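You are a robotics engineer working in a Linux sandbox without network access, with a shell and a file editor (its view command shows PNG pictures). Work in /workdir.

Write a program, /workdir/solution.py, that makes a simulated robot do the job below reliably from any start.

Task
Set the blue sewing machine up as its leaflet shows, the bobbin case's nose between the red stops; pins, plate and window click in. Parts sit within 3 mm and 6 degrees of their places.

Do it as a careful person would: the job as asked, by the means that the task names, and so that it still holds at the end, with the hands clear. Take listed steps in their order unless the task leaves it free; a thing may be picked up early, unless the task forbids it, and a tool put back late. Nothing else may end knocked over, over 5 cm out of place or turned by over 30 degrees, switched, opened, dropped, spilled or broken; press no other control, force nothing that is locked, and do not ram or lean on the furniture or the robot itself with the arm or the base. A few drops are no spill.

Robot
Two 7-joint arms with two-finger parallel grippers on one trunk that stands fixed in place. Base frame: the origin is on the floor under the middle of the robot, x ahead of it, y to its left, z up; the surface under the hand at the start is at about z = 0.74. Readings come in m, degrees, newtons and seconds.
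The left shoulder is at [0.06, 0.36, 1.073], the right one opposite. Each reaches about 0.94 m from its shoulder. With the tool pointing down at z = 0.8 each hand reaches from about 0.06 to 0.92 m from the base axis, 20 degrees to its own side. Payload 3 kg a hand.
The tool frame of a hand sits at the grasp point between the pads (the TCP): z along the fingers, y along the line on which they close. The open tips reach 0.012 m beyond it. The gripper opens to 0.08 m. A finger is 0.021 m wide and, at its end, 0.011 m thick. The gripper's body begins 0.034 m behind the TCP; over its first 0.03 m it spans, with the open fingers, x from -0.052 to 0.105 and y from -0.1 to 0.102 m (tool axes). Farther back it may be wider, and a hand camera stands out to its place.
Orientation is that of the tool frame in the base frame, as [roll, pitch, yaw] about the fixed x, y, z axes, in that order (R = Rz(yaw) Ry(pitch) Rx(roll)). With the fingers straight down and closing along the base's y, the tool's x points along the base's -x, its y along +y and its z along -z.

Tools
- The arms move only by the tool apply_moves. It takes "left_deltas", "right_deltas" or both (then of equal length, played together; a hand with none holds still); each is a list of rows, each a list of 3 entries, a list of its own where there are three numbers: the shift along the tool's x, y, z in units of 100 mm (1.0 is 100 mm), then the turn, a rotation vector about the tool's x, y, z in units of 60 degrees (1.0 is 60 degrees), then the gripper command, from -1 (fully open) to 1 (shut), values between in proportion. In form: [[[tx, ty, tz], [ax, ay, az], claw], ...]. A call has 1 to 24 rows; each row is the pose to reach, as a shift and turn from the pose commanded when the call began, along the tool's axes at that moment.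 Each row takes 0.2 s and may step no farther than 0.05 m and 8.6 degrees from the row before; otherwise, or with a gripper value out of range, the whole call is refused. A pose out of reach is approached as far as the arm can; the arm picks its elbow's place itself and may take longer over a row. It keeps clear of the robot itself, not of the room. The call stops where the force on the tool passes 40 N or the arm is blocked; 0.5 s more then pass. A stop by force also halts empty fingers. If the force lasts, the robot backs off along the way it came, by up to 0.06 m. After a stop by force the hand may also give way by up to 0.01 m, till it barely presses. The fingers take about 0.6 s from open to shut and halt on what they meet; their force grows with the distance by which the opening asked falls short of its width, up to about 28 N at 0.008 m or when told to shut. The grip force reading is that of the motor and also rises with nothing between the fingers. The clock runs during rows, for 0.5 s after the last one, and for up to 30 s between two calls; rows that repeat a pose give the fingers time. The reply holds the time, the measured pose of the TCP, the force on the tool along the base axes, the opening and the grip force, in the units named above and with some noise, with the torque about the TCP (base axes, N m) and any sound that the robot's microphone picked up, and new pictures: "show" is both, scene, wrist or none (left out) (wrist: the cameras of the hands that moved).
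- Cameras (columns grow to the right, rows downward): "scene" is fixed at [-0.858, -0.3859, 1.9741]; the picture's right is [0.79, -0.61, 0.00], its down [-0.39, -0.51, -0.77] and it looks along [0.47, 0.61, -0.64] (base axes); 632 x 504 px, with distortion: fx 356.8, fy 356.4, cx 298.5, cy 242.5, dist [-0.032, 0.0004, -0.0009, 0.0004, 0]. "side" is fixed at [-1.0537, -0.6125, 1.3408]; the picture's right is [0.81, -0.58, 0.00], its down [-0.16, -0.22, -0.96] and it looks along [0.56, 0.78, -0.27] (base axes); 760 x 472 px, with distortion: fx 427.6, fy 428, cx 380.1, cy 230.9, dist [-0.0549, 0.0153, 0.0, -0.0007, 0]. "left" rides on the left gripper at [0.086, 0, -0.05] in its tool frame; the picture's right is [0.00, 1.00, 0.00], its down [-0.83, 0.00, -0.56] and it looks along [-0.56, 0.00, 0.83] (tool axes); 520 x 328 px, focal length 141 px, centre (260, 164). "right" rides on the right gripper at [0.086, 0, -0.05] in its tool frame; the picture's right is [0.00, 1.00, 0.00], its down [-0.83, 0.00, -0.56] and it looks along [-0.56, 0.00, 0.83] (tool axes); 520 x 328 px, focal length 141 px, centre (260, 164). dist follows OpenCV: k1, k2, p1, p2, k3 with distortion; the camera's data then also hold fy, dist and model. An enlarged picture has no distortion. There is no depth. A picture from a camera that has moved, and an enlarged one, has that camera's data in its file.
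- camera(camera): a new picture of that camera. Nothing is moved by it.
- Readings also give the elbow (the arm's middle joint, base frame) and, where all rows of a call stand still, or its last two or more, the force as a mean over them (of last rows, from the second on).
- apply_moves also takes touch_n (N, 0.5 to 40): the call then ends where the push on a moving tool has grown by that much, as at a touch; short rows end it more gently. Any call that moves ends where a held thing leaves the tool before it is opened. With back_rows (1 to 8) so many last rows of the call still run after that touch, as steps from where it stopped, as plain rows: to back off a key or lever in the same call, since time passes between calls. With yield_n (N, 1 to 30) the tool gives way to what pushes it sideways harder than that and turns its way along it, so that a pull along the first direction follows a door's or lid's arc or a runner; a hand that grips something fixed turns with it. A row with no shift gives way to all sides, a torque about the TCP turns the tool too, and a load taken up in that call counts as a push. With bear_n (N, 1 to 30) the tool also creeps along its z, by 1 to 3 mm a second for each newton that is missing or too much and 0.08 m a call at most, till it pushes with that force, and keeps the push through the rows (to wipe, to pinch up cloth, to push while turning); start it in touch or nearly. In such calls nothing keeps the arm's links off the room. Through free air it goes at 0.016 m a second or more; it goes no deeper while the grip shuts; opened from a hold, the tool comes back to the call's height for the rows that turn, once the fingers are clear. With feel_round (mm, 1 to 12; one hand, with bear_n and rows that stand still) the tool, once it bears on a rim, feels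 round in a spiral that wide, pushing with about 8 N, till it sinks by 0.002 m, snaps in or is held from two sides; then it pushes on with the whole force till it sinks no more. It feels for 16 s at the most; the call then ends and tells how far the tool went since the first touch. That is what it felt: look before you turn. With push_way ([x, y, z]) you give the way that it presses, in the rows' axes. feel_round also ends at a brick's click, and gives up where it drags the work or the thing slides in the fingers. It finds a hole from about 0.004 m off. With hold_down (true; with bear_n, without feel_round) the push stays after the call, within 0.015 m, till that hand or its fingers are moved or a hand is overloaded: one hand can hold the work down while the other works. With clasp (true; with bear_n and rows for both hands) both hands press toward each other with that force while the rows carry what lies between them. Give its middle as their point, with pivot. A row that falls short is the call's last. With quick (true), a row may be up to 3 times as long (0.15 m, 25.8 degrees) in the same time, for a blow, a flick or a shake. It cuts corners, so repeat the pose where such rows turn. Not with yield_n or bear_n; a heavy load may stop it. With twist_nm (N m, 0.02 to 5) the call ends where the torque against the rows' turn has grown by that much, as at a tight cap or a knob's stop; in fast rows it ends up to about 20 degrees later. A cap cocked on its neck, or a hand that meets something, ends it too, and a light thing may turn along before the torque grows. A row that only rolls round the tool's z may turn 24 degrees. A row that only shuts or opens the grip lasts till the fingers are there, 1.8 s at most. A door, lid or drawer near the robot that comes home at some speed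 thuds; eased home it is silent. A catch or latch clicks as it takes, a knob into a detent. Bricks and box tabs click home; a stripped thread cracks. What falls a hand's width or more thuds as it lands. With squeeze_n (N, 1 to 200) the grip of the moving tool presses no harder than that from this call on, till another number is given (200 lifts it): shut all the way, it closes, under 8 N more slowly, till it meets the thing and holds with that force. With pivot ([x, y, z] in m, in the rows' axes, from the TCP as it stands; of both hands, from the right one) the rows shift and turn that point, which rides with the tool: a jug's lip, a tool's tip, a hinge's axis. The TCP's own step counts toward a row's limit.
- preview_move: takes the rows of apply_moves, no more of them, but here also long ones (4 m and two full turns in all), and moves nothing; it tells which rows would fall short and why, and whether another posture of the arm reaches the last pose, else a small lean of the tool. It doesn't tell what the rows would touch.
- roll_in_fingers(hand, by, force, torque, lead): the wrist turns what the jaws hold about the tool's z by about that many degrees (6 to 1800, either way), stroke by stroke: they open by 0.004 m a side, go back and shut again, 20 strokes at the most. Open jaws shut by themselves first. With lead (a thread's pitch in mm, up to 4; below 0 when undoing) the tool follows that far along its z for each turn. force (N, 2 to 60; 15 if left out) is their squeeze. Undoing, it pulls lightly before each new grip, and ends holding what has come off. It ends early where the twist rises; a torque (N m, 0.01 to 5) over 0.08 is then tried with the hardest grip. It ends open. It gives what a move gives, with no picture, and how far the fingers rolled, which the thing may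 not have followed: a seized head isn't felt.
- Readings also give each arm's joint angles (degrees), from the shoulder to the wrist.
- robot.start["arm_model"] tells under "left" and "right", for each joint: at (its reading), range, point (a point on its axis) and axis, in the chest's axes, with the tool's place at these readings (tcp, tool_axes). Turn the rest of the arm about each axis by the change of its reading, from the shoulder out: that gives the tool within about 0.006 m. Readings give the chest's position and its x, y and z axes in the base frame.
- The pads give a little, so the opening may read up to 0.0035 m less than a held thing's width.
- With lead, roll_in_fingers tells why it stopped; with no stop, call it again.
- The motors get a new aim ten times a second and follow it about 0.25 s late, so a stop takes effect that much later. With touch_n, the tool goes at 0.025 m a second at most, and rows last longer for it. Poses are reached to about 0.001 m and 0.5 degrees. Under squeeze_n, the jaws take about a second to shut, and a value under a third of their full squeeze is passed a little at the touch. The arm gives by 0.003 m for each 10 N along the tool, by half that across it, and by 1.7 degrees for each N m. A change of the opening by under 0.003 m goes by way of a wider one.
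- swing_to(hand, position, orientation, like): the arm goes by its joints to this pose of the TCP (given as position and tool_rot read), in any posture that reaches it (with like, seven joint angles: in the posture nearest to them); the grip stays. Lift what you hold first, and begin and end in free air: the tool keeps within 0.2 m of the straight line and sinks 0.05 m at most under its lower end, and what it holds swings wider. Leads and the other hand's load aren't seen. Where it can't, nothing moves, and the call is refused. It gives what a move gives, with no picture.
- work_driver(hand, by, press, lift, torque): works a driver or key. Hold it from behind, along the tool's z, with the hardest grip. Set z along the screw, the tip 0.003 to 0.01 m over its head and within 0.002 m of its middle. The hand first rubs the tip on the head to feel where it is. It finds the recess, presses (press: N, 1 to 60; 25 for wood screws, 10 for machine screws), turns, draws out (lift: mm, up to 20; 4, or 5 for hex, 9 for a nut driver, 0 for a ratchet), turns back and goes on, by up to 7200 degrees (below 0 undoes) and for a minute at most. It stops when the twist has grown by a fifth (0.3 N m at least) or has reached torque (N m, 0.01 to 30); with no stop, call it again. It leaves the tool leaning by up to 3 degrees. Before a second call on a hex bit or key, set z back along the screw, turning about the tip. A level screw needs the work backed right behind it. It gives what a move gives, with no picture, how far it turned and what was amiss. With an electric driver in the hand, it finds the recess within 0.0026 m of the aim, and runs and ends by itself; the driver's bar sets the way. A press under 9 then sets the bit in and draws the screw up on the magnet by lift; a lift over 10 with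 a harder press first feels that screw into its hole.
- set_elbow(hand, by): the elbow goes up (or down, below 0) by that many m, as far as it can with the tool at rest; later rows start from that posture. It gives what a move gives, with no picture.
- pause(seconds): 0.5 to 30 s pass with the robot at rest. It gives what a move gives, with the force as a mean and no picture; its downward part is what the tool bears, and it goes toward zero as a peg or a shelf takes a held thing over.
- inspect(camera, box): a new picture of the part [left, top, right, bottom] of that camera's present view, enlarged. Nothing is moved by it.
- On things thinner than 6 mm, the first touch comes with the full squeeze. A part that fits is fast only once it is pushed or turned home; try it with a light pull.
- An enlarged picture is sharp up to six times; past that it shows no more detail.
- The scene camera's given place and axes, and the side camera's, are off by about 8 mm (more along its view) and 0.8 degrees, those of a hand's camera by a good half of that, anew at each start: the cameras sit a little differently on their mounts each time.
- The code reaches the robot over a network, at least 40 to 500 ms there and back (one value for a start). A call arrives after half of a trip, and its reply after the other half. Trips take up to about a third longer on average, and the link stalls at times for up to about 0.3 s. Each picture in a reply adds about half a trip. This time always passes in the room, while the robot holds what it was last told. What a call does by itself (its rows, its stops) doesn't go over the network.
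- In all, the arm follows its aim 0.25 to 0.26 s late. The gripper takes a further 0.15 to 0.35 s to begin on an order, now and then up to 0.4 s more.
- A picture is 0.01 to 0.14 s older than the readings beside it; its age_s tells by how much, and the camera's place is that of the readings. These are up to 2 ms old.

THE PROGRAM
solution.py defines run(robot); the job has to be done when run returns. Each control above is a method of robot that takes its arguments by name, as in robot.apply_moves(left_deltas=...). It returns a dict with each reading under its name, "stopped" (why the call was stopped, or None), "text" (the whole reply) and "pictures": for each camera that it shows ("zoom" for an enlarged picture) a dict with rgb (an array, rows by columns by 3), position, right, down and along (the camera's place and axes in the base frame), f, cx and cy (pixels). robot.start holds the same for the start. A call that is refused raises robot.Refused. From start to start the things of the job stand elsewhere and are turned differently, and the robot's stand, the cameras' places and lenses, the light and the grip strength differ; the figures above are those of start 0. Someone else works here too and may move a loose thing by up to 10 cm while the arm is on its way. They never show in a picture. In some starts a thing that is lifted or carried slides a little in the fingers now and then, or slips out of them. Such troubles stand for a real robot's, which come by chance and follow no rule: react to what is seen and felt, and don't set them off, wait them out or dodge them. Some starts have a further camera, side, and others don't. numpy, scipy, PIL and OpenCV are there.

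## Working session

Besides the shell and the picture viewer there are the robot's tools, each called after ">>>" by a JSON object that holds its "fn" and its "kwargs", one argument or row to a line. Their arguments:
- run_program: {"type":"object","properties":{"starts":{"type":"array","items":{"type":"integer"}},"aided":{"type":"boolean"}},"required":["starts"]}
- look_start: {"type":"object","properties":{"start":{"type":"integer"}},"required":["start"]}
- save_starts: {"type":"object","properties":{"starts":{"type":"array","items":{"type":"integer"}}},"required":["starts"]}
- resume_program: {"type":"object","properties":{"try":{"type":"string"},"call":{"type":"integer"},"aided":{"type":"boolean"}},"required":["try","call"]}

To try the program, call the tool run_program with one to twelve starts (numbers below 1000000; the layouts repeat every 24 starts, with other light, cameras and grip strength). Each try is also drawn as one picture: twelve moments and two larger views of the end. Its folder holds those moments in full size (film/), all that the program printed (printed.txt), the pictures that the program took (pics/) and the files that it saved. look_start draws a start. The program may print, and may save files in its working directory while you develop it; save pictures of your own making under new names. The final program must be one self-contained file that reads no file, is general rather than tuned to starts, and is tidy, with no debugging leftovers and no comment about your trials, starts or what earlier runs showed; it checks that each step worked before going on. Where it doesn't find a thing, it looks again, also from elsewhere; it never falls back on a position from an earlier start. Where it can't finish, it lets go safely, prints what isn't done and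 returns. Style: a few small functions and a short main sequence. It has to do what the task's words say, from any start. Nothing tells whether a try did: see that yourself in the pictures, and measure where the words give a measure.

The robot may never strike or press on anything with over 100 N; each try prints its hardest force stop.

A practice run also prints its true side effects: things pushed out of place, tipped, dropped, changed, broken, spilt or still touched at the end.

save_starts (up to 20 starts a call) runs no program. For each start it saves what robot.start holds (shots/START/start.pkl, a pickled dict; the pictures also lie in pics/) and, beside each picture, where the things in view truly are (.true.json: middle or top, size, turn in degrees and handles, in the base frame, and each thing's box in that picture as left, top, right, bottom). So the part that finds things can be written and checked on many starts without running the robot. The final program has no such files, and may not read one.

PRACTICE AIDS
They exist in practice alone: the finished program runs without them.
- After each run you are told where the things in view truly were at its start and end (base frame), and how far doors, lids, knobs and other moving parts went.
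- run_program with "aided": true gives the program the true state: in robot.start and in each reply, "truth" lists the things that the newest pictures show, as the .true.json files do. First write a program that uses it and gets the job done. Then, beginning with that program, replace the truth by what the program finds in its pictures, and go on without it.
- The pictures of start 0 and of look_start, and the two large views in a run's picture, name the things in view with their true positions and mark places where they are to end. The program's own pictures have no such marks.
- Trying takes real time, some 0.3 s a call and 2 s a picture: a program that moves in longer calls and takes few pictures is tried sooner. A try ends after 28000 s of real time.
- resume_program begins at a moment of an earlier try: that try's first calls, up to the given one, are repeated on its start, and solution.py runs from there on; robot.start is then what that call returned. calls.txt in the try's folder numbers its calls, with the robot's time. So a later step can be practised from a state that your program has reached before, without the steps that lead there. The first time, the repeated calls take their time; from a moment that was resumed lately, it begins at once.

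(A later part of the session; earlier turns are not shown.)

>>> {"fn": "run_program", "kwargs": {
  "starts": [32,33,35,37,38,47]
}}

```text
start 32: the program ran to its end; ended at 1025 s after 568 calls; force stops 0; side effects: none; picture: runs/040_start32/film.png
truly, at the start (base frame, m): rotary hook middle [0.573, 0.082, 0.746], turned -89.0 degrees; bobbin case middle [0.636, 0.161, 0.746], turned -41.0 degrees; wound bobbin middle [0.581, 0.16, 0.746], turned -74.0 degrees; bare bobbin middle [0.634, 0.288, 0.746], turned -54.0 degrees; flat-bed attachment middle [0.814, 0.394, 0.766], turned 84.0 degrees; spool felt middle [0.712, 0.23, 0.755], turned -90.0 degrees; spool felt middle [0.712, 0.16, 0.755], turned -90.0 degrees; sewing cone middle [0.533, 0.275, 0.788], turned 151.0 degrees; thread spool middle [0.634, 0.101, 0.768], turned 110.0 degrees; spool holder middle [0.517, -0.007, 0.746], turned -5.0 degrees; hook plate middle [0.713, 0.365, 0.755], turned -90.0 degrees; bobbin window middle [0.713, 0.285, 0.758], turned -90.0 degrees; spool pin middle [0.815, 0.204, 0.793], turned -99.0 degrees; spool pin middle [0.806, 0.15, 0.793], turned -99.0 degrees; blue sewing machine stitch dial middle [0.665, -0.262, 0.875], turned to 0.0 degrees (shut 0.0, open 240.0); blue sewing machine handwheel middle [0.708, -0.324, 0.925], turned to 0.0 degrees (shut 0.0, open 360.0)
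truly, at the end (base frame, m): rotary hook middle [0.639, -0.044, 0.793], turned -90.0 degrees; bobbin case middle [0.645, -0.044, 0.797], turned -92.0 degrees; wound bobbin middle [0.639, -0.043, 0.8], turned 19.0 degrees; bare bobbin middle [0.697, -0.278, 0.989], turned 8.0 degrees; flat-bed attachment middle [0.585, -0.076, 0.786], turned 89.0 degrees; spool felt middle [0.709, -0.13, 0.982], turned -120.0 degrees; spool felt middle [0.71, -0.21, 0.982], turned -91.0 degrees; sewing cone middle [0.71, -0.129, 1.032], turned 88.0 degrees; thread spool middle [0.71, -0.21, 1.012], turned 155.0 degrees; spool holder middle [0.711, -0.21, 1.046], turned 161.0 degrees; hook plate middle [0.64, -0.045, 0.81], turned -90.0 degrees; bobbin window middle [0.64, -0.045, 0.815], turned -89.0 degrees; spool pin middle [0.71, -0.21, 1.01], turned 136.0 degrees; spool pin middle [0.71, -0.13, 1.01], turned 150.0 degrees; blue sewing machine handwheel middle [0.708, -0.324, 0.925], turned to -0.0 degrees (shut 0.0, open 360.0); blue sewing machine stitch dial middle [0.665, -0.262, 0.875], turned to 0.0 degrees (shut 0.0, open 240.0)
truly, parts that move: blue sewing machine stitch dial turns from 0 (shut) to 240 (open) degrees: 0 at the start, 0 to 0 on the way, 0 at the end; blue sewing machine handwheel turns from 0 (shut) to 360 (open) degrees: 0 at the start, 0 to 0 on the way, -0 at the end
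Trying again: the fingers met something above the left felt.
Trying again: the fingers met something above the left felt.
Trying again: the fingers met something above the left felt.
Trying again: the fingers met something above the left felt.

start 33: the program ran to its end; ended at 636 s after 421 calls; force stops 0; side effects: none; picture: runs/040_start33/film.png
truly, at the start (base frame, m): rotary hook middle [0.567, 0.079, 0.746], turned 98.0 degrees; bobbin case middle [0.563, 0.139, 0.746], turned -74.0 degrees; wound bobbin middle [0.564, 0.216, 0.746], turned -118.0 degrees; bare bobbin middle [0.54, 0.259, 0.746], turned 64.0 degrees; flat-bed attachment middle [0.8, 0.276, 0.766], turned 64.0 degrees; spool felt middle [0.687, 0.153, 0.755], turned -91.0 degrees; spool felt middle [0.686, 0.083, 0.755], turned -91.0 degrees; sewing cone middle [0.631, 0.413, 0.788], turned -14.0 degrees; thread spool middle [0.502, -0.03, 0.768], turned 7.0 degrees; spool holder middle [0.595, 0.015, 0.746], turned 150.0 degrees; hook plate middle [0.689, 0.288, 0.755], turned -91.0 degrees; bobbin window middle [0.688, 0.208, 0.758], turned -91.0 degrees; spool pin middle [0.809, 0.136, 0.793], turned -71.0 degrees; spool pin middle [0.828, 0.084, 0.793], turned -71.0 degrees; blue sewing machine stitch dial middle [0.665, -0.312, 0.875], turned to 0.0 degrees (shut 0.0, open 240.0); blue sewing machine handwheel middle [0.708, -0.374, 0.925], turned to 0.0 degrees (shut 0.0, open 360.0)
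truly, at the end (base frame, m): rotary hook middle [0.639, -0.095, 0.793], turned 150.0 degrees; bobbin case middle [0.643, -0.095, 0.797], turned -90.0 degrees; wound bobbin middle [0.638, -0.095, 0.804], turned -59.0 degrees; bare bobbin middle [0.54, 0.259, 0.746], turned 64.0 degrees; flat-bed attachment middle [0.8, 0.276, 0.766], turned 64.0 degrees; spool felt middle [0.687, 0.153, 0.755], turned -91.0 degrees; spool felt middle [0.686, 0.083, 0.755], turned -91.0 degrees; sewing cone middle [0.631, 0.413, 0.788], turned -14.0 degrees; thread spool middle [0.502, -0.03, 0.768], turned 7.0 degrees; spool holder middle [0.595, 0.015, 0.746], turned 150.0 degrees; hook plate middle [0.689, 0.288, 0.755], turned -91.0 degrees; bobbin window middle [0.688, 0.208, 0.758], turned -91.0 degrees; spool pin middle [0.809, 0.136, 0.793], turned -71.0 degrees; spool pin middle [0.828, 0.084, 0.793], turned -71.0 degrees; blue sewing machine handwheel middle [0.708, -0.374, 0.925], turned to 0.0 degrees (shut 0.0, open 360.0); blue sewing machine stitch dial middle [0.665, -0.312, 0.875], turned to 0.0 degrees (shut 0.0, open 240.0)
truly, parts that move: blue sewing machine stitch dial turns from 0 (shut) to 240 (open) degrees: 0 at the start, 0 to 0 on the way, 0 at the end; blue sewing machine handwheel turns from 0 (shut) to 360 (open) degrees: 0 at the start, 0 to 0 on the way, 0 at the end
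Trying again: the wound bobbin is not home.
Trying again: neither hand can get at the wound bobbin.
Trying again: the wound bobbin is not home.
Trying again: neither hand can get at the wound bobbin.
Trying again: the wound bobbin is not home.
Stopped: the wound bobbin could not be fitted. Not fitted: wound bobbin, plate, window, attachment, right pin, left pin, left felt, right felt, spool, cone, bare bobbin, spool holder.

start 35: the program ran to its end; ended at 1071 s after 555 calls; force stops 0; side effects: none; picture: runs/040_start35/film.png
truly, at the start (base frame, m): rotary hook middle [0.552, 0.338, 0.746], turned -15.0 degrees; bobbin case middle [0.621, 0.063, 0.746], turned 38.0 degrees; wound bobbin middle [0.591, 0.164, 0.746], turned 86.0 degrees; bare bobbin middle [0.525, 0.199, 0.746], turned -99.0 degrees; flat-bed attachment middle [0.799, 0.358, 0.766], turned -96.0 degrees; spool felt middle [0.697, 0.224, 0.755], turned -81.0 degrees; spool felt middle [0.708, 0.155, 0.755], turned -81.0 degrees; sewing cone middle [0.82, 0.222, 0.788], turned -109.0 degrees; thread spool middle [0.733, 0.069, 0.768], turned 2.0 degrees; spool holder middle [0.545, 0.112, 0.746], turned 17.0 degrees; hook plate middle [0.676, 0.358, 0.755], turned -81.0 degrees; bobbin window middle [0.689, 0.279, 0.758], turned -81.0 degrees; spool pin middle [0.818, 0.144, 0.793], turned -99.0 degrees; spool pin middle [0.809, 0.09, 0.793], turned -99.0 degrees; blue sewing machine stitch dial middle [0.665, -0.312, 0.875], turned to 0.0 degrees (shut 0.0, open 240.0); blue sewing machine middle [0.658, -0.2, 0.869], turned -90.0 degrees
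truly, at the end (base frame, m): rotary hook middle [0.64, -0.095, 0.793], turned -60.0 degrees; bobbin case middle [0.646, -0.095, 0.797], turned -90.0 degrees; wound bobbin middle [0.641, -0.094, 0.8], turned 85.0 degrees; bare bobbin middle [0.697, -0.328, 0.989], turned 21.0 degrees; flat-bed attachment middle [0.585, -0.126, 0.786], turned -90.0 degrees; spool felt middle [0.71, -0.26, 0.982], turned 152.0 degrees; spool felt middle [0.71, -0.18, 0.982], turned 70.0 degrees; sewing cone middle [0.709, -0.18, 1.032], turned -79.0 degrees; thread spool middle [0.71, -0.26, 1.012], turned 30.0 degrees; spool holder middle [0.711, -0.26, 1.046], turned 93.0 degrees; hook plate middle [0.64, -0.095, 0.81], turned -90.0 degrees; bobbin window middle [0.64, -0.095, 0.815], turned -91.0 degrees; spool pin middle [0.71, -0.26, 1.01], turned 108.0 degrees; spool pin middle [0.71, -0.18, 1.009], turned 114.0 degrees; blue sewing machine handwheel middle [0.708, -0.374, 0.925], turned to -0.0 degrees (shut 0.0, open 360.0); blue sewing machine stitch dial middle [0.665, -0.312, 0.875], turned to 0.0 degrees (shut 0.0, open 240.0)
truly, parts that move: blue sewing machine stitch dial turns from 0 (shut) to 240 (open) degrees: 0 at the start, 0 to 0 on the way, 0 at the end; blue sewing machine handwheel turns from 0 (shut) to 360 (open) degrees: 0 at the start, 0 to 0 on the way, -0 at the end
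Trying again: the hook slipped out of the fingers.
Trying again: the right felt slipped out of the fingers.

start 37: the program ran to its end; ended at 856 s after 487 calls; force stops 0; side effects: none; picture: runs/040_start37/film.png
truly, at the start (base frame, m): rotary hook middle [0.59, -0.017, 0.746], turned -153.0 degrees; bobbin case middle [0.557, 0.095, 0.746], turned 12.0 degrees; wound bobbin middle [0.614, 0.2, 0.746], turned -70.0 degrees; bare bobbin middle [0.582, 0.289, 0.746], turned -177.0 degrees; flat-bed attachment middle [0.803, 0.251, 0.766], turned -88.0 degrees; spool felt middle [0.691, 0.08, 0.755], turned -96.0 degrees; spool felt middle [0.684, 0.011, 0.755], turned -96.0 degrees; sewing cone middle [0.516, 0.221, 0.788], turned -39.0 degrees; thread spool middle [0.526, -0.025, 0.768], turned -88.0 degrees; spool holder middle [0.498, 0.132, 0.746], turned -63.0 degrees; hook plate middle [0.704, 0.215, 0.755], turned -96.0 degrees; bobbin window middle [0.696, 0.135, 0.758], turned -96.0 degrees; spool pin middle [0.8, 0.047, 0.793], turned -86.0 degrees; spool pin middle [0.804, -0.008, 0.793], turned -86.0 degrees; blue sewing machine stitch dial middle [0.665, -0.362, 0.875], turned to 0.0 degrees (shut 0.0, open 240.0); blue sewing machine handwheel middle [0.708, -0.424, 0.925], turned to 0.0 degrees (shut 0.0, open 360.0)
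truly, at the end (base frame, m): rotary hook middle [0.64, -0.145, 0.793], turned -46.0 degrees; bobbin case middle [0.646, -0.145, 0.797], turned -89.0 degrees; wound bobbin middle [0.641, -0.145, 0.8], turned 70.0 degrees; bare bobbin middle [0.697, -0.378, 0.989], turned -114.0 degrees; flat-bed attachment middle [0.585, -0.176, 0.786], turned -90.0 degrees; spool felt middle [0.71, -0.23, 0.982], turned 54.0 degrees; spool felt middle [0.71, -0.31, 0.982], turned -50.0 degrees; sewing cone middle [0.71, -0.231, 1.032], turned -98.0 degrees; thread spool middle [0.71, -0.311, 1.012], turned 31.0 degrees; spool holder middle [0.71, -0.311, 1.046], turned 104.0 degrees; hook plate middle [0.64, -0.145, 0.81], turned -90.0 degrees; bobbin window middle [0.64, -0.145, 0.815], turned -90.0 degrees; spool pin middle [0.71, -0.23, 1.01], turned 59.0 degrees; spool pin middle [0.71, -0.31, 1.01], turned 120.0 degrees; blue sewing machine handwheel middle [0.708, -0.424, 0.925], turned to -0.0 degrees (shut 0.0, open 360.0); blue sewing machine stitch dial middle [0.665, -0.362, 0.875], turned to 0.0 degrees (shut 0.0, open 240.0)
truly, parts that move: blue sewing machine stitch dial turns from 0 (shut) to 240 (open) degrees: 0 at the start, 0 to 0 on the way, 0 at the end; blue sewing machine handwheel turns from 0 (shut) to 360 (open) degrees: 0 at the start, 0 to 0 on the way, -0 at the end
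Trying again: the right hand has no clear way to [ 711. -310. 1089.].

start 38: the program ran to its end; ended at 584 s after 309 calls; force stops 0; side effects: none; picture: runs/040_start38/film.png
truly, at the start (base frame, m): rotary hook middle [0.737, -0.026, 0.746], turned -128.0 degrees; bobbin case middle [0.635, 0.047, 0.746], turned -93.0 degrees; wound bobbin middle [0.564, 0.065, 0.746], turned -81.0 degrees; bare bobbin middle [0.68, 0.254, 0.746], turned 4.0 degrees; flat-bed attachment middle [0.857, 0.265, 0.766], turned -80.0 degrees; spool felt middle [0.751, 0.138, 0.755], turned -92.0 degrees; spool felt middle [0.748, 0.069, 0.755], turned -92.0 degrees; sewing cone middle [0.649, 0.343, 0.788], turned 11.0 degrees; thread spool middle [0.848, 0.135, 0.768], turned 87.0 degrees; spool holder middle [0.579, 0.135, 0.746], turned -27.0 degrees; hook plate middle [0.757, 0.273, 0.755], turned -92.0 degrees; bobbin window middle [0.753, 0.193, 0.758], turned -92.0 degrees; spool pin middle [0.895, 0.022, 0.793], turned -102.0 degrees; spool pin middle [0.883, -0.031, 0.793], turned -102.0 degrees; blue sewing machine stitch dial middle [0.715, -0.362, 0.875], turned to 0.0 degrees (shut 0.0, open 240.0); blue sewing machine middle [0.708, -0.25, 0.869], turned -90.0 degrees
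truly, at the end (base frame, m): rotary hook middle [0.689, -0.145, 0.793], turned -53.0 degrees; bobbin case middle [0.695, -0.145, 0.797], turned -88.0 degrees; wound bobbin middle [0.69, -0.145, 0.8], turned -69.0 degrees; bare bobbin middle [0.68, 0.254, 0.746], turned 4.0 degrees; flat-bed attachment middle [0.635, -0.176, 0.786], turned -90.0 degrees; spool felt middle [0.751, 0.138, 0.755], turned -92.0 degrees; spool felt middle [0.748, 0.069, 0.755], turned -92.0 degrees; sewing cone middle [0.649, 0.343, 0.788], turned 11.0 degrees; thread spool middle [0.848, 0.135, 0.768], turned 87.0 degrees; spool holder middle [0.579, 0.135, 0.746], turned -27.0 degrees; hook plate middle [0.69, -0.145, 0.81], turned -90.0 degrees; bobbin window middle [0.69, -0.145, 0.815], turned -91.0 degrees; spool pin middle [0.76, -0.31, 1.01], turned 76.0 degrees; spool pin middle [0.883, -0.031, 0.793], turned -102.0 degrees; blue sewing machine handwheel middle [0.758, -0.424, 0.925], turned to -0.0 degrees (shut 0.0, open 360.0); blue sewing machine stitch dial middle [0.715, -0.362, 0.875], turned to 0.0 degrees (shut 0.0, open 240.0)
truly, parts that move: blue sewing machine stitch dial turns from 0 (shut) to 240 (open) degrees: 0 at the start, 0 to 0 on the way, 0 at the end; blue sewing machine handwheel turns from 0 (shut) to 360 (open) degrees: 0 at the start, 0 to 0 on the way, -0 at the end
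Trying again: neither hand can get at the left pin.
Trying again: neither hand can get at the left pin.
Trying again: neither hand can get at the left pin.
Trying again: neither hand can get at the left pin.
Trying again: neither hand can get at the left pin.
Stopped: the left pin could not be fitted. Not fitted: left pin, left felt, right felt, spool, cone, bare bobbin, spool holder.

start 47: the program ran to its end; ended at 382 s after 222 calls; force stops 0; side effects: none; picture: runs/040_start47/film.png
truly, at the start (base frame, m): rotary hook middle [0.627, 0.26, 0.746], turned 48.0 degrees; bobbin case middle [0.63, 0.019, 0.746], turned -77.0 degrees; wound bobbin middle [0.612, 0.194, 0.746], turned -73.0 degrees; bare bobbin middle [0.661, 0.197, 0.746], turned -102.0 degrees; flat-bed attachment middle [0.904, 0.323, 0.766], turned -115.0 degrees; spool felt middle [0.783, 0.211, 0.755], turned -83.0 degrees; spool felt middle [0.791, 0.141, 0.755], turned -83.0 degrees; sewing cone middle [0.612, 0.408, 0.788], turned 168.0 degrees; thread spool middle [0.662, 0.149, 0.768], turned 79.0 degrees; spool holder middle [0.718, 0.022, 0.746], turned -125.0 degrees; hook plate middle [0.766, 0.345, 0.755], turned -83.0 degrees; bobbin window middle [0.776, 0.266, 0.758], turned -83.0 degrees; spool pin middle [0.905, 0.123, 0.793], turned -118.0 degrees; spool pin middle [0.88, 0.074, 0.793], turned -118.0 degrees; blue sewing machine stitch dial middle [0.765, -0.312, 0.875], turned to 0.0 degrees (shut 0.0, open 240.0); blue sewing machine middle [0.758, -0.2, 0.869], turned -90.0 degrees
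truly, at the end (base frame, m): rotary hook middle [0.74, -0.095, 0.793], turned 167.0 degrees; bobbin case middle [0.746, -0.095, 0.797], turned -92.0 degrees; wound bobbin middle [0.74, -0.095, 0.8], turned -70.0 degrees; bare bobbin middle [0.661, 0.197, 0.746], turned -102.0 degrees; flat-bed attachment middle [0.904, 0.323, 0.766], turned -115.0 degrees; spool felt middle [0.783, 0.211, 0.755], turned -83.0 degrees; spool felt middle [0.791, 0.141, 0.755], turned -83.0 degrees; sewing cone middle [0.612, 0.408, 0.788], turned 168.0 degrees; thread spool middle [0.662, 0.149, 0.768], turned 79.0 degrees; spool holder middle [0.718, 0.022, 0.746], turned -125.0 degrees; hook plate middle [0.74, -0.095, 0.81], turned -90.0 degrees; bobbin window middle [0.74, -0.095, 0.815], turned -90.0 degrees; spool pin middle [0.905, 0.123, 0.793], turned -118.0 degrees; spool pin middle [0.88, 0.074, 0.793], turned -118.0 degrees; blue sewing machine handwheel middle [0.808, -0.374, 0.925], turned to -0.0 degrees (shut 0.0, open 360.0); blue sewing machine stitch dial middle [0.765, -0.312, 0.875], turned to 0.0 degrees (shut 0.0, open 240.0)
truly, parts that move: blue sewing machine stitch dial turns from 0 (shut) to 240 (open) degrees: 0 at the start, 0 to 0 on the way, 0 at the end; blue sewing machine handwheel turns from 0 (shut) to 360 (open) degrees: 0 at the start, 0 to 0 on the way, -0 at the end
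Trying again: neither hand can get at the attachment.
Trying again: neither hand can get at the attachment.
Trying again: neither hand can get at the attachment.
Trying again: neither hand can get at the attachment.
Trying again: neither hand can get at the attachment.
Stopped: the attachment could not be fitted. Not fitted: attachment, right pin, left pin, left felt, right felt, spool, cone, bare bobbin, spool holder.
```

```bash
cd /workdir; grep -E "^--|FAIL|!!" fake.out | cut -c1-200 | grep -B1 -v "^--"; ./sm.sh 040 | grep -E "^--|!!|FORCE|POP|THUD|^end" | cut -c1-330
```

```text
-- 1 cpu 28
spool     len    0 high    0 zmax   0 xmin    0 !! neither hand can get at the spool. FAIL
--
-- 4 cpu 42
spool     len    0 high    0 zmax   0 xmin    0 !! neither hand can get at the spool. FAIL
--
-- 6 cpu 36
ttachment len    0 high    0 zmax   0 xmin    0 !! neither hand can get at the attachment. FAIL
--
-- 12 cpu 34
bbin case len    0 high    0 zmax   0 xmin    0 !! neither hand can get at the bobbin case. FAIL
spool     len    0 high    0 zmax   0 xmin    0 !! neither hand can get at the spool. FAIL
--
-- 14 cpu 35
right pin len    0 high    0 zmax   0 xmin    0 !! neither hand can get at the right pin. FAIL
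--
-- 16 cpu 31
spool     len    0 high    0 zmax   0 xmin    0 !! neither hand can get at the spool. FAIL
-- 17 cpu 29
spool     len    0 high    0 zmax   0 xmin    0 !! neither hand can get at the spool. FAIL
-- 18 cpu 32
spool     len    0 high    0 zmax   0 xmin    0 !! neither hand can get at the spool. FAIL
--
-- 21 cpu 33
right pin len    0 high    0 zmax   0 xmin    0 !! neither hand can get at the right pin. FAIL
--
-- 23 cpu 28
ttachment len    0 high    0 zmax   0 xmin    0 !! neither hand can get at the attachment. FAIL
-- 040_start32
left felt 322 m(0.3,0.2,0;0;0.92) h(0.9>0.9;0,0,0) PUT m(0.9,1.6,0;-0;0.98) !!the fingers met something above the left felt. s(array([549., 62., 740.]), np.False_) m(0.2,0.5,0;0;0.98) !!the fingers met something above the left felt. s(array([549., 62., 740.]), np.False_) m(0.2,0.3,0;0;0.98) !!the fingers met something above the 
end       568 
-- 040_start33
nd bobbin 109 m(0.2,-0.9,0;-0;0.9) h(0.2>0.2;0,0,0) L(0,-0.1,6.9) P(4.5) P(4) P(3.2) !!the wound bobbin is not home. m(9,9,9;9;0.55) swound bobbin 0.5 None swound bobbin 0.5 None swound bobbin 0.5 None swound bobbin 0.5 None swound bobbin 0.5 None swound bobbin 0.5 None swound bobbin 0.5 None swound bobbin 0.5 None swound bobbin
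end       421 
-- 040_start35
hook       55 m(-0.7,1,0;-0;0.93) !!the hook slipped out of the fingers. s(array([552., 337., 740.]), np.False_) m(-0,0.6,0;-0;0.91) h(0.3>0.3;0,0,0) L(-0.6,-0.1,10.1) P(0.1) 
ight felt 366 m(-0.3,0.6,0;0;0.91) h(0.5>0.8;1,-0.3,-0.9) PUT m(-1.3,1.6,0;0;0.98) THUD !!the right felt slipped out of the fingers. s(array([583., 9., 740.]), np.False_) m(3,-0.8,0;0;0.98) h(0.8>0.9;0.8,-0.2,-0.3) L(-0.1,0.1,73.8) L(1.3,-1.8,31) L(0.1,-0.3,31.3) m(-0.8,-0.2,0;0;0.9) 
end       555 
-- 040_start37
ight felt 335 m(0.7,0.2,0;0;0.94) !!the right hand has no clear way to [ 711. -310. 1089.]. h(0.8>0.8;0,0,0) PUT s(array([585., 39., 740.]), np.False_) m(0.5,-0.3,0;0;0.98) h(0.6>0.7;1,0.1,-0.1) L(1.6,0.8,36.8) L(-0.4,-0.4,37.9) m(0.2,0.4,0;-0;0.92) 
end       487 
-- 040_start38
left pin  262 !!neither hand can get at the left pin. s(array([889., -4., 740.]), np.False_) s(array([894., -35., 745.]), np.True_) !!neither hand can get at the left pin. sleft pin 0.5 None s(array([638., -88., 763.]), np.True_) !!neither hand can get at the left pin. s(array([641., -87., 763.]), np.True_) !!neither hand can ge
end       309 
-- 040_start47
ttachment 194 !!neither hand can get at the attachment. s(array([902., 324., 740.]), np.False_) !!neither hand can get at the attachment. s(array([904., 323., 740.]), np.False_) !!neither hand can get at the attachment. s(array([904., 323., 740.]), np.False_) !!neither hand can get at the attachment. s(array([904., 323., 740.]),
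end       222 
```

```bash
cd /workdir && ls && wc -l src/*.py
```

```text
__pycache__
build.sh
cal0.py
cal1.py
ck
d1.py
d2.py
d3.py
dbg.py
devlog.py
e1.py
e2.py
e3.py
e4.py
e5.py
e6.py
ed.py
fake.out
fake.py
layouts.pkl
lg.sh
lib0.py
m1.py
m2.py
m3.py
m4.py
m5.py
mL0.npy
mR0.npy
main.py
mounts010.pkl
ov.py
peek.py
pics
reg.py
runs
sheet.py
shots
show.py
sim.py
sm.sh
solution.py
src
src_037
start0
t1.py
t10.py
t11.py
t12.py
t13.py
t14.pkl
t14.py
t15.py
t16.py
t17.py
t18.py
t19.py
t2.py
t20.py
t21.py
t22.py
t23.py
t24.py
t25.py
t26.py
t27.py
t28.py
t29.py
t3.py
t30.py
t31.py
t32.py
t33.py
t4.py
t5.py
t6.py
t7.py
t8.py
t9.py
tab.py
v
vis0.py
  119 src/a_geo.py
  179 src/b_shapes.py
  211 src/c_vision.py
  211 src/d_arm.py
  189 src/e_find.py
  271 src/f_handle.py
   94 src/g_steps.py
   60 src/h_main.py
 1334 total
```

```bash
cd /workdir && cat src/a_geo.py src/b_shapes.py
```

```text
"""Sets the blue sewing machine up as its leaflet shows.

Lengths are in mm and angles in degrees; poses are 4 x 4 matrices in the base frame.
The left hand fits the parts of the bed, the right hand those of the top. Everything is found by
matching the outlines of the things' shapes to pictures from the hand cameras.
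"""
from dataclasses import dataclass, field, replace
from functools import cached_property
from itertools import islice, product

import cv2
import numpy as np
from numpy.linalg import inv, norm
from scipy.ndimage import map_coordinates
from scipy.optimize import least_squares
from scipy.spatial.transform import Rotation


class Trouble(Exception):
    """A step did not work."""


# ---------------------------------------------------------------- poses and solids

def turn(vector):
    return cv2.Rodrigues(np.radians(np.array(vector, float)))[0]


def frame(xyz=(0, 0, 0), yaw=0, pitch=0, roll=0):
    pose = np.eye(4)
    pose[:3, :3] = turn((0, 0, yaw)) @ turn((0, pitch, 0)) @ turn((roll, 0, 0))
    pose[:3, 3] = xyz
    return pose


def turn_vector(pose):
    return Rotation.from_matrix(pose[:3, :3]).as_rotvec(degrees=True)


def tool(xyz, yaw=0, tilt=0):
    """Pose of a hand whose fingers point down, tipped forward by tilt and then turned by yaw."""
    return frame(xyz, yaw, -tilt) @ np.diag([-1.0, 1.0, -1.0, 1.0])


def moved(pose, shift, spin=(0, 0, 0)):
    """The pose shifted along, and turned on the spot about, the base axes."""
    result = np.eye(4)
    result[:3, :3], result[:3, 3] = turn(spin) @ pose[:3, :3], pose[:3, 3] + shift
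    return result


def raised(pose, height):
    return moved(pose, (0, 0, height))


def at(pose, points):
    return np.asarray(points, float) @ pose[:3, :3].T + pose[:3, 3]


def heading(pose):
    return np.degrees(np.arctan2(pose[1, 0], pose[0, 0]))


def is_lying(pose):
    return abs(pose[2, 2]) < 0.5


def unit(vectors):
    return vectors / (norm(vectors, axis=-1, keepdims=True) + 1e-9)


def box(x0, x1, y0, y1, z0, z1):
    """A solid is its middle, its half sizes and whether it is round."""
    return (x0 + x1) / 2, (y0 + y1) / 2, (z0 + z1) / 2, (x1 - x0) / 2, (y1 - y0) / 2, (z1 - z0) / 2, 0


def cylinder(r, z0, z1, x=0, y=0):
    return x, y, (z0 + z1) / 2, r, r, (z1 - z0) / 2, 1


def distance(solids, points):
    """Signed distance of each point from the nearest of the solids."""
    nearest = np.full(points.shape[:-1], np.inf)
    for *middle, a, b, c, is_round in solids:
        x, y, z = np.moveaxis(abs(points - middle), -1, 0)
        gaps = np.array([np.hypot(x, y) - a, z - c] if is_round else [x - a, y - b, z - c])
        nearest = np.minimum(nearest, norm(np.maximum(gaps, 0), axis=0) + np.minimum(gaps.max(0), 0))
    return nearest


def skin(solids, spacing=13):
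    """Points spread over the surfaces of the solids."""
    points = [np.empty((0, 3))]
    for *middle, a, b, c, is_round in solids:
        grid = np.array(list(product(*(np.linspace(-1, 1, int(2 * h / spacing) + 2) for h in (a, b, c)))))
        grid = grid[abs(grid).max(1) == 1]
        if is_round:
            grid[:, :2] = unit(grid[:, :2]) * abs(grid[:, :2]).max(1, keepdims=True)
        points.append(middle + grid * (a, b, c))
    return np.vstack(points)


def ring(r, z, x=0, y=0, count=40):
    """An edge is rows of a point and the edge's direction there."""
    angle = np.arange(count) * 2 * np.pi / count
    cos, sin, zero = np.cos(angle), np.sin(angle), np.zeros(count)
    return np.c_[x + r * cos, y + r * sin, z + zero, -sin, cos, zero]


def line(start, end, count=12):
    way = np.subtract(end, start)
    return np.c_[start + np.linspace(0.12, 0.88, count)[:, None] * way, np.tile(unit(way), (count, 1))]


def rim(x0, x1, y0, y1, z, count=12):
    corners = [(x0, y0, z), (x1, y0, z), (x1, y1, z), (x0, y1, z)]
    return np.vstack([line(corners[i - 1], corners[i], count) for i in range(4)])


# ---------------------------------------------------------------- the things' shapes

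@dataclass(eq=False)
class Shape:
    """A thing in its own axes, with the origin under its middle."""
    solids: list
    edges: list = field(default_factory=list)     # edges that show from above
    colours: list = field(default_factory=list)   # (colour, points that have it)
    flanks: list = field(default_factory=list)    # round walls: (radius, height, radius, height)
    period: int = 0                               # the turn after which it looks the same; 0 if round
    level: float = 0                              # how high above the table it is laid out
    pointer: object = None                        # rates a turn by a picture, where the outline tells it poorly
    lying: tuple = ()                             # fallen over: its axis' height at the foot, its slope, its colour

    @property
    def height(self):
        return max(solid[2] + solid[5] for solid in self.solids)

    @property
    def radius(self):
        return max(max(abs(x) + a, abs(y) + b) for x, y, _, a, b, _, _ in self.solids)

    @cached_property
    def points(self):
        return skin(self.solids)

    @property
    def postures(self):
        """The ways it can rest on a level surface, as poses."""
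        fallen = self.lying and [frame((-self.height / 2, 0, self.lying[0]), pitch=90 + self.lying[1])]
        return [np.eye(4), *fallen]

    def middle(self, pose):
        return at(pose, (0, 0, self.height / 2))

    def sole(self, pose):
        """The point of the surface under it."""
        return np.r_[self.middle(pose)[:2], pose[2, 3] - (self.lying[0] if is_lying(pose) else 0)]

    def turned(self, pose, yaw):
        """The pose turned about the vertical through the middle."""
        return frame(self.middle(pose), yaw) @ frame(-self.middle(pose)) @ pose

    def colours_at(self, pose):
        axis = line((0, 0, 0), (0, 0, self.height), 8)[:, :3]
        return [(self.lying[2], axis)] if self.lying and is_lying(pose) else self.colours

    @cached_property
    def slender_points(self):
        """Points on the parts that could pass between the points of another shape."""
        return skin([solid for solid in self.solids if max(solid[3:5]) < 8], 6)


def dots(r, z, x=0, y=0):
    return ring(r, z, x, y, 8)[:, :3]


def bobbin_shape(filling):
    return Shape([cylinder(10.2, 0, 11.7)],
                 [ring(10.15, 11.6), ring(8.6, 11.6, count=20), ring(4.8, 11.6, count=12), ring(3, 11.5, count=12)],
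                 [("grey", dots(9.5, 11.7)), (filling, ring(6.8, 11.2, count=17)[:, :3])])


def red_nose(view, pose):
    """How well the red mark on the bobbin case's nose lies along the pose's x axis."""
    r, g, _ = view.patch(pose, np.arange(18, 25), np.arange(-2.4, 2.5, 0.2), 11.5)
    return (r - g).mean()


def rib_lines(view, pose):
    """How sharply the faint edges of the window's rib run along the pose's y axis."""
    return (np.diff(view.patch(pose, np.arange(-8, 8, 0.4), np.arange(-9, 10), 6).mean(2)) ** 2).sum()


TABLE, TRAY_LEVEL = 740, 13
TABLE_EDGE = -200     # from the machine's middle
HOOK = Shape([cylinder(21, 0, 11)], [ring(20.95, 10.7), ring(15.3, 10.4), ring(20.8, 0.2)],
             [("grey", dots(18, 11)), ("grey", dots(5, 3))], [(21, 3, 21, 10)])
CASE = Shape([cylinder(15, 0, 11.5), box(14, 26, -3, 3, 7, 11.5)],
             [ring(14.93, 11.5)[2:-1], ring(10.85, 11.5), ring(14.8, 0.3)],
             [("dark", dots(13, 11.5)), ("red", dots(1, 11.5, 21))], [(15, 3, 15, 11)], 360, pointer=red_nose)
WOUND_BOBBIN, BARE_BOBBIN = bobbin_shape("teal"), bobbin_shape("grey")
PLATE = Shape([box(-26.5, 26.5, -41, 41, 0, 5)],
              [ring(17.66, 4.9), ring(13.85, 2.4), rim(-26.5, 26.5, -41, 41, 4.8)],
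              [("grey", dots(22, 5)), ("grey", dots(5, 5, 0, 32)), ("grey", dots(5, 5, 0, -32))],
              period=180, level=TRAY_LEVEL)
WINDOW = Shape([cylinder(17, 0, 2.5), box(-3, 3, -11, 11, 0, 10)],
               [ring(16.93, 2.4), ring(16.93, 0.2)], [("blue", dots(13, 2.5))],
               period=180, level=TRAY_LEVEL, pointer=rib_lines)
ATTACHMENT = Shape([box(-21, 21, -78, 78, 0, 52)], [rim(-21.15, 21.15, -77.9, 77.9, 52, 20)],
                   [("blue", rim(-15, 15, -70, 70, 52, 4)[:, :3])], period=180)
PIN = Shape([cylinder(4.5, 0, 17.3), cylinder(2.85, 0, 94)],
            [ring(4.3, 17.4, count=24), ring(4.1, 0.7, count=24), ring(1.8, 94.4, count=16)],
            [("grey", dots(0.5, 93))], [(2.85, 15, 2.85, 98), (4.5, 0, 4.5, 17)], lying=(4.9, 1.3, "grey"))
FELT = Shape([cylinder(23, 0, 4)], [ring(22.98, 3.8), ring(22.98, 1), ring(3.72, 3.8, count=24)],
             [("red", dots(19, 4)), ("red", dots(8, 4))], level=TRAY_LEVEL)
SPOOL = Shape([cylinder(14.5, 53.4, 56.2), cylinder(13.4, 0, 56), cylinder(14.5, 0.6, 3)],
              [ring(14.53, 56.2), ring(3.44, 56.2, count=20), ring(14.53, 53.4), ring(14.53, 0.6)],
              [("light", dots(9, 56.2))], [(13.4, 5, 13.4, 50)], lying=(14.5, 0, "yellow"))
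CONE = Shape([cylinder(12.5, 0, 95.6), cylinder(14.3, 0, 85), cylinder(17, 0, 44), cylinder(20, 0, 4)],
             [ring(12.5, 95.6), ring(8.34, 95.6), ring(20, 0)], [("yellow", dots(10.4, 95.6))],
             [(19.4, 8, 14.7, 80)], lying=(20.1, 4, "teal"))
HOLDER = Shape([cylinder(16.6, 0, 3.5), cylinder(7.5, 0, 13)],
               [ring(16.65, 3.5), ring(7.52, 13, count=24), ring(3.84, 13, count=12)],
               [("dark", dots(14, 3.5)), ("dark", dots(5.5, 13))])
TRAY = Shape([box(-35, 35, -160, 160, 0, 8)])
PIN_BLOCK = Shape([box(-22, 22, -50, 50, 0, 22)],
                  [rim(-22, 22, -49.5, 49.5, 21.5), ring(5, 22, 0, 27.5, 12), ring(5, 22, 0, -27.5, 12)],
                  [("wood", rim(-17, 17, -45, 45, 22, 4)[:, :3])], period=180)

# The machine's x axis points to its back and its y axis to its needle end.
WELL, PEGS, WINDER = (-18, 105), (-72.5, 75.3), (39.2, -128)
LEFT_HOLE, RIGHT_HOLE = (52, 20), (52, -60)
BASE_TOP, WELL_FLOOR, LEDGE, BED_TOP, MACHINE_TOP = 18.3, 47.4, 67.3, 72, 240
MACHINE_SOLIDS = [
    box(-97, 97, -166, 166, 0, BASE_TOP), box(-97, 97, -166, -9, 0, BED_TOP),              # base
    box(-50, -45, -9, 160, 0, BED_TOP), box(9, 75, -9, 160, 0, BED_TOP),                   # bed around the well
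    box(-50, 9, -9, 63.4, 0, BED_TOP), box(-50, 9, 146.6, 160, 0, BED_TOP),
    box(-50, 9, 60, 67, 0, LEDGE), box(-50, 9, 143, 150, 0, LEDGE),
    box(15, 85, -162, -45, 0, 230), box(15, 85, 78, 163, 125, 230),                        # pillar, head
    box(14, 86, -165, 167, 190, MACHINE_TOP), box(16, 50, 94, 114, 70, 125),               # arm, needle
    box(-12, 15, -140, -84, 107, 163), box(10, 90, -190, -160, 145, 225),                  # dial, handwheel
    box(4, 15, 102, 108, 195, 215), cylinder(6, 230, 254, 45, 105),                        # thread guides
    cylinder(3, 230, 258, *WINDER), cylinder(5, 230, 253, 38, -147)]                       # winder, its stop
MACHINE = Shape(MACHINE_SOLIDS,
                [rim(14, 86, -165, 167, MACHINE_TOP - 1, 16), rim(-45, 9, 63.4, 146.6, BED_TOP, 6),
                 line((-50, -9, BED_TOP), (-50, 160, BED_TOP)), line((-50, -9, BED_TOP), (15, -9, BED_TOP), 6),
                 line((-97, -166, BED_TOP), (-97, -9, BED_TOP)), line((-97, -9, BASE_TOP), (-97, 166, BASE_TOP))],
                [("blue", rim(-85, -30, -150, -25, BED_TOP, 4)[:, :3]), ("dark", dots(12, BED_TOP, *WELL)),
                 ("blue", line((-85, 0, BASE_TOP), (-85, 160, BASE_TOP))[:, :3]),
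                 ("light", rim(-40, 0, 5, 50, BED_TOP, 3)[:, :3])], period=360)
MACHINE_HOLES = Shape(MACHINE_SOLIDS, [ring(4.79, MACHINE_TOP, *LEFT_HOLE), ring(4.79, MACHINE_TOP, *RIGHT_HOLE)],
                      period=360)
UNKNOWN = Shape([box(-200, 280, 170, 650, 0, 102)])     # where parts may stand before they have been seen
LEAFLET = Shape([box(280, 380, 210, 590, 0, 270)])

BODY = [box(-32, 32, -102, 102, -125, -34), box(-52, -25, -20, 20, -84, -44), cylinder(44, -170, -112),
        box(72, 108, -22, 22, -86, -50), box(25, 80, -8, 8, -98, -72)]


def fingers(opening):
    """Points on the two tapering fingers."""
    return np.array([(x, side * (opening / 2 + share * min(26, 18.3 - 0.32 * z)), z) for x, side, share, z
                     in product((-10.5, 0, 10.5), (-1, 1), (0, 0.5, 1), (12, 7, 2, -4, -14, -24, -34))])


@dataclass
class Hold:
    """How a thing is held. A way to do so is a yaw, a tilt and an offset of the hand."""
    width: float
    height: float                 # of the fingers' lowest corner above the thing's bottom
    tilts: tuple                  # the best first; below 0 the camera is on the upper side
    yaws: tuple = tuple(range(0, 360, 15))
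    offsets: tuple = ((0, 0, 0),)     # of the tips: beyond and beside the thing's middle, and above that height
    gap: float = 5                # between each open finger and the thing
    edge: float = 6               # how far toward the tips' lower edge a tilted hand holds it

    def grip(self, yaw, tilt, offset=(0, 0, 0)):
        """The thing's pose in the tool's axes."""
        edge = self.edge * np.clip(tilt / 24, -1, 1)
        height = self.height + (10.5 - abs(edge)) * abs(np.sin(np.radians(tilt)))
        place = (offset[0] if tilt >= 0 else -offset[0], offset[1], offset[2] + height)
        return inv(frame(yaw=yaw) @ tool(place, 0, tilt) @ frame((-edge, 0, -12)))


@dataclass(eq=False)
class Thing:
    name: str
    shape: Shape
    pose: np.ndarray = None       # None while its place is not known

    @property
    def middle(self):
        return self.shape.middle(self.pose)

    def distance(self, points):
        return distance(self.shape.solids, at(inv(self.pose), points))
```

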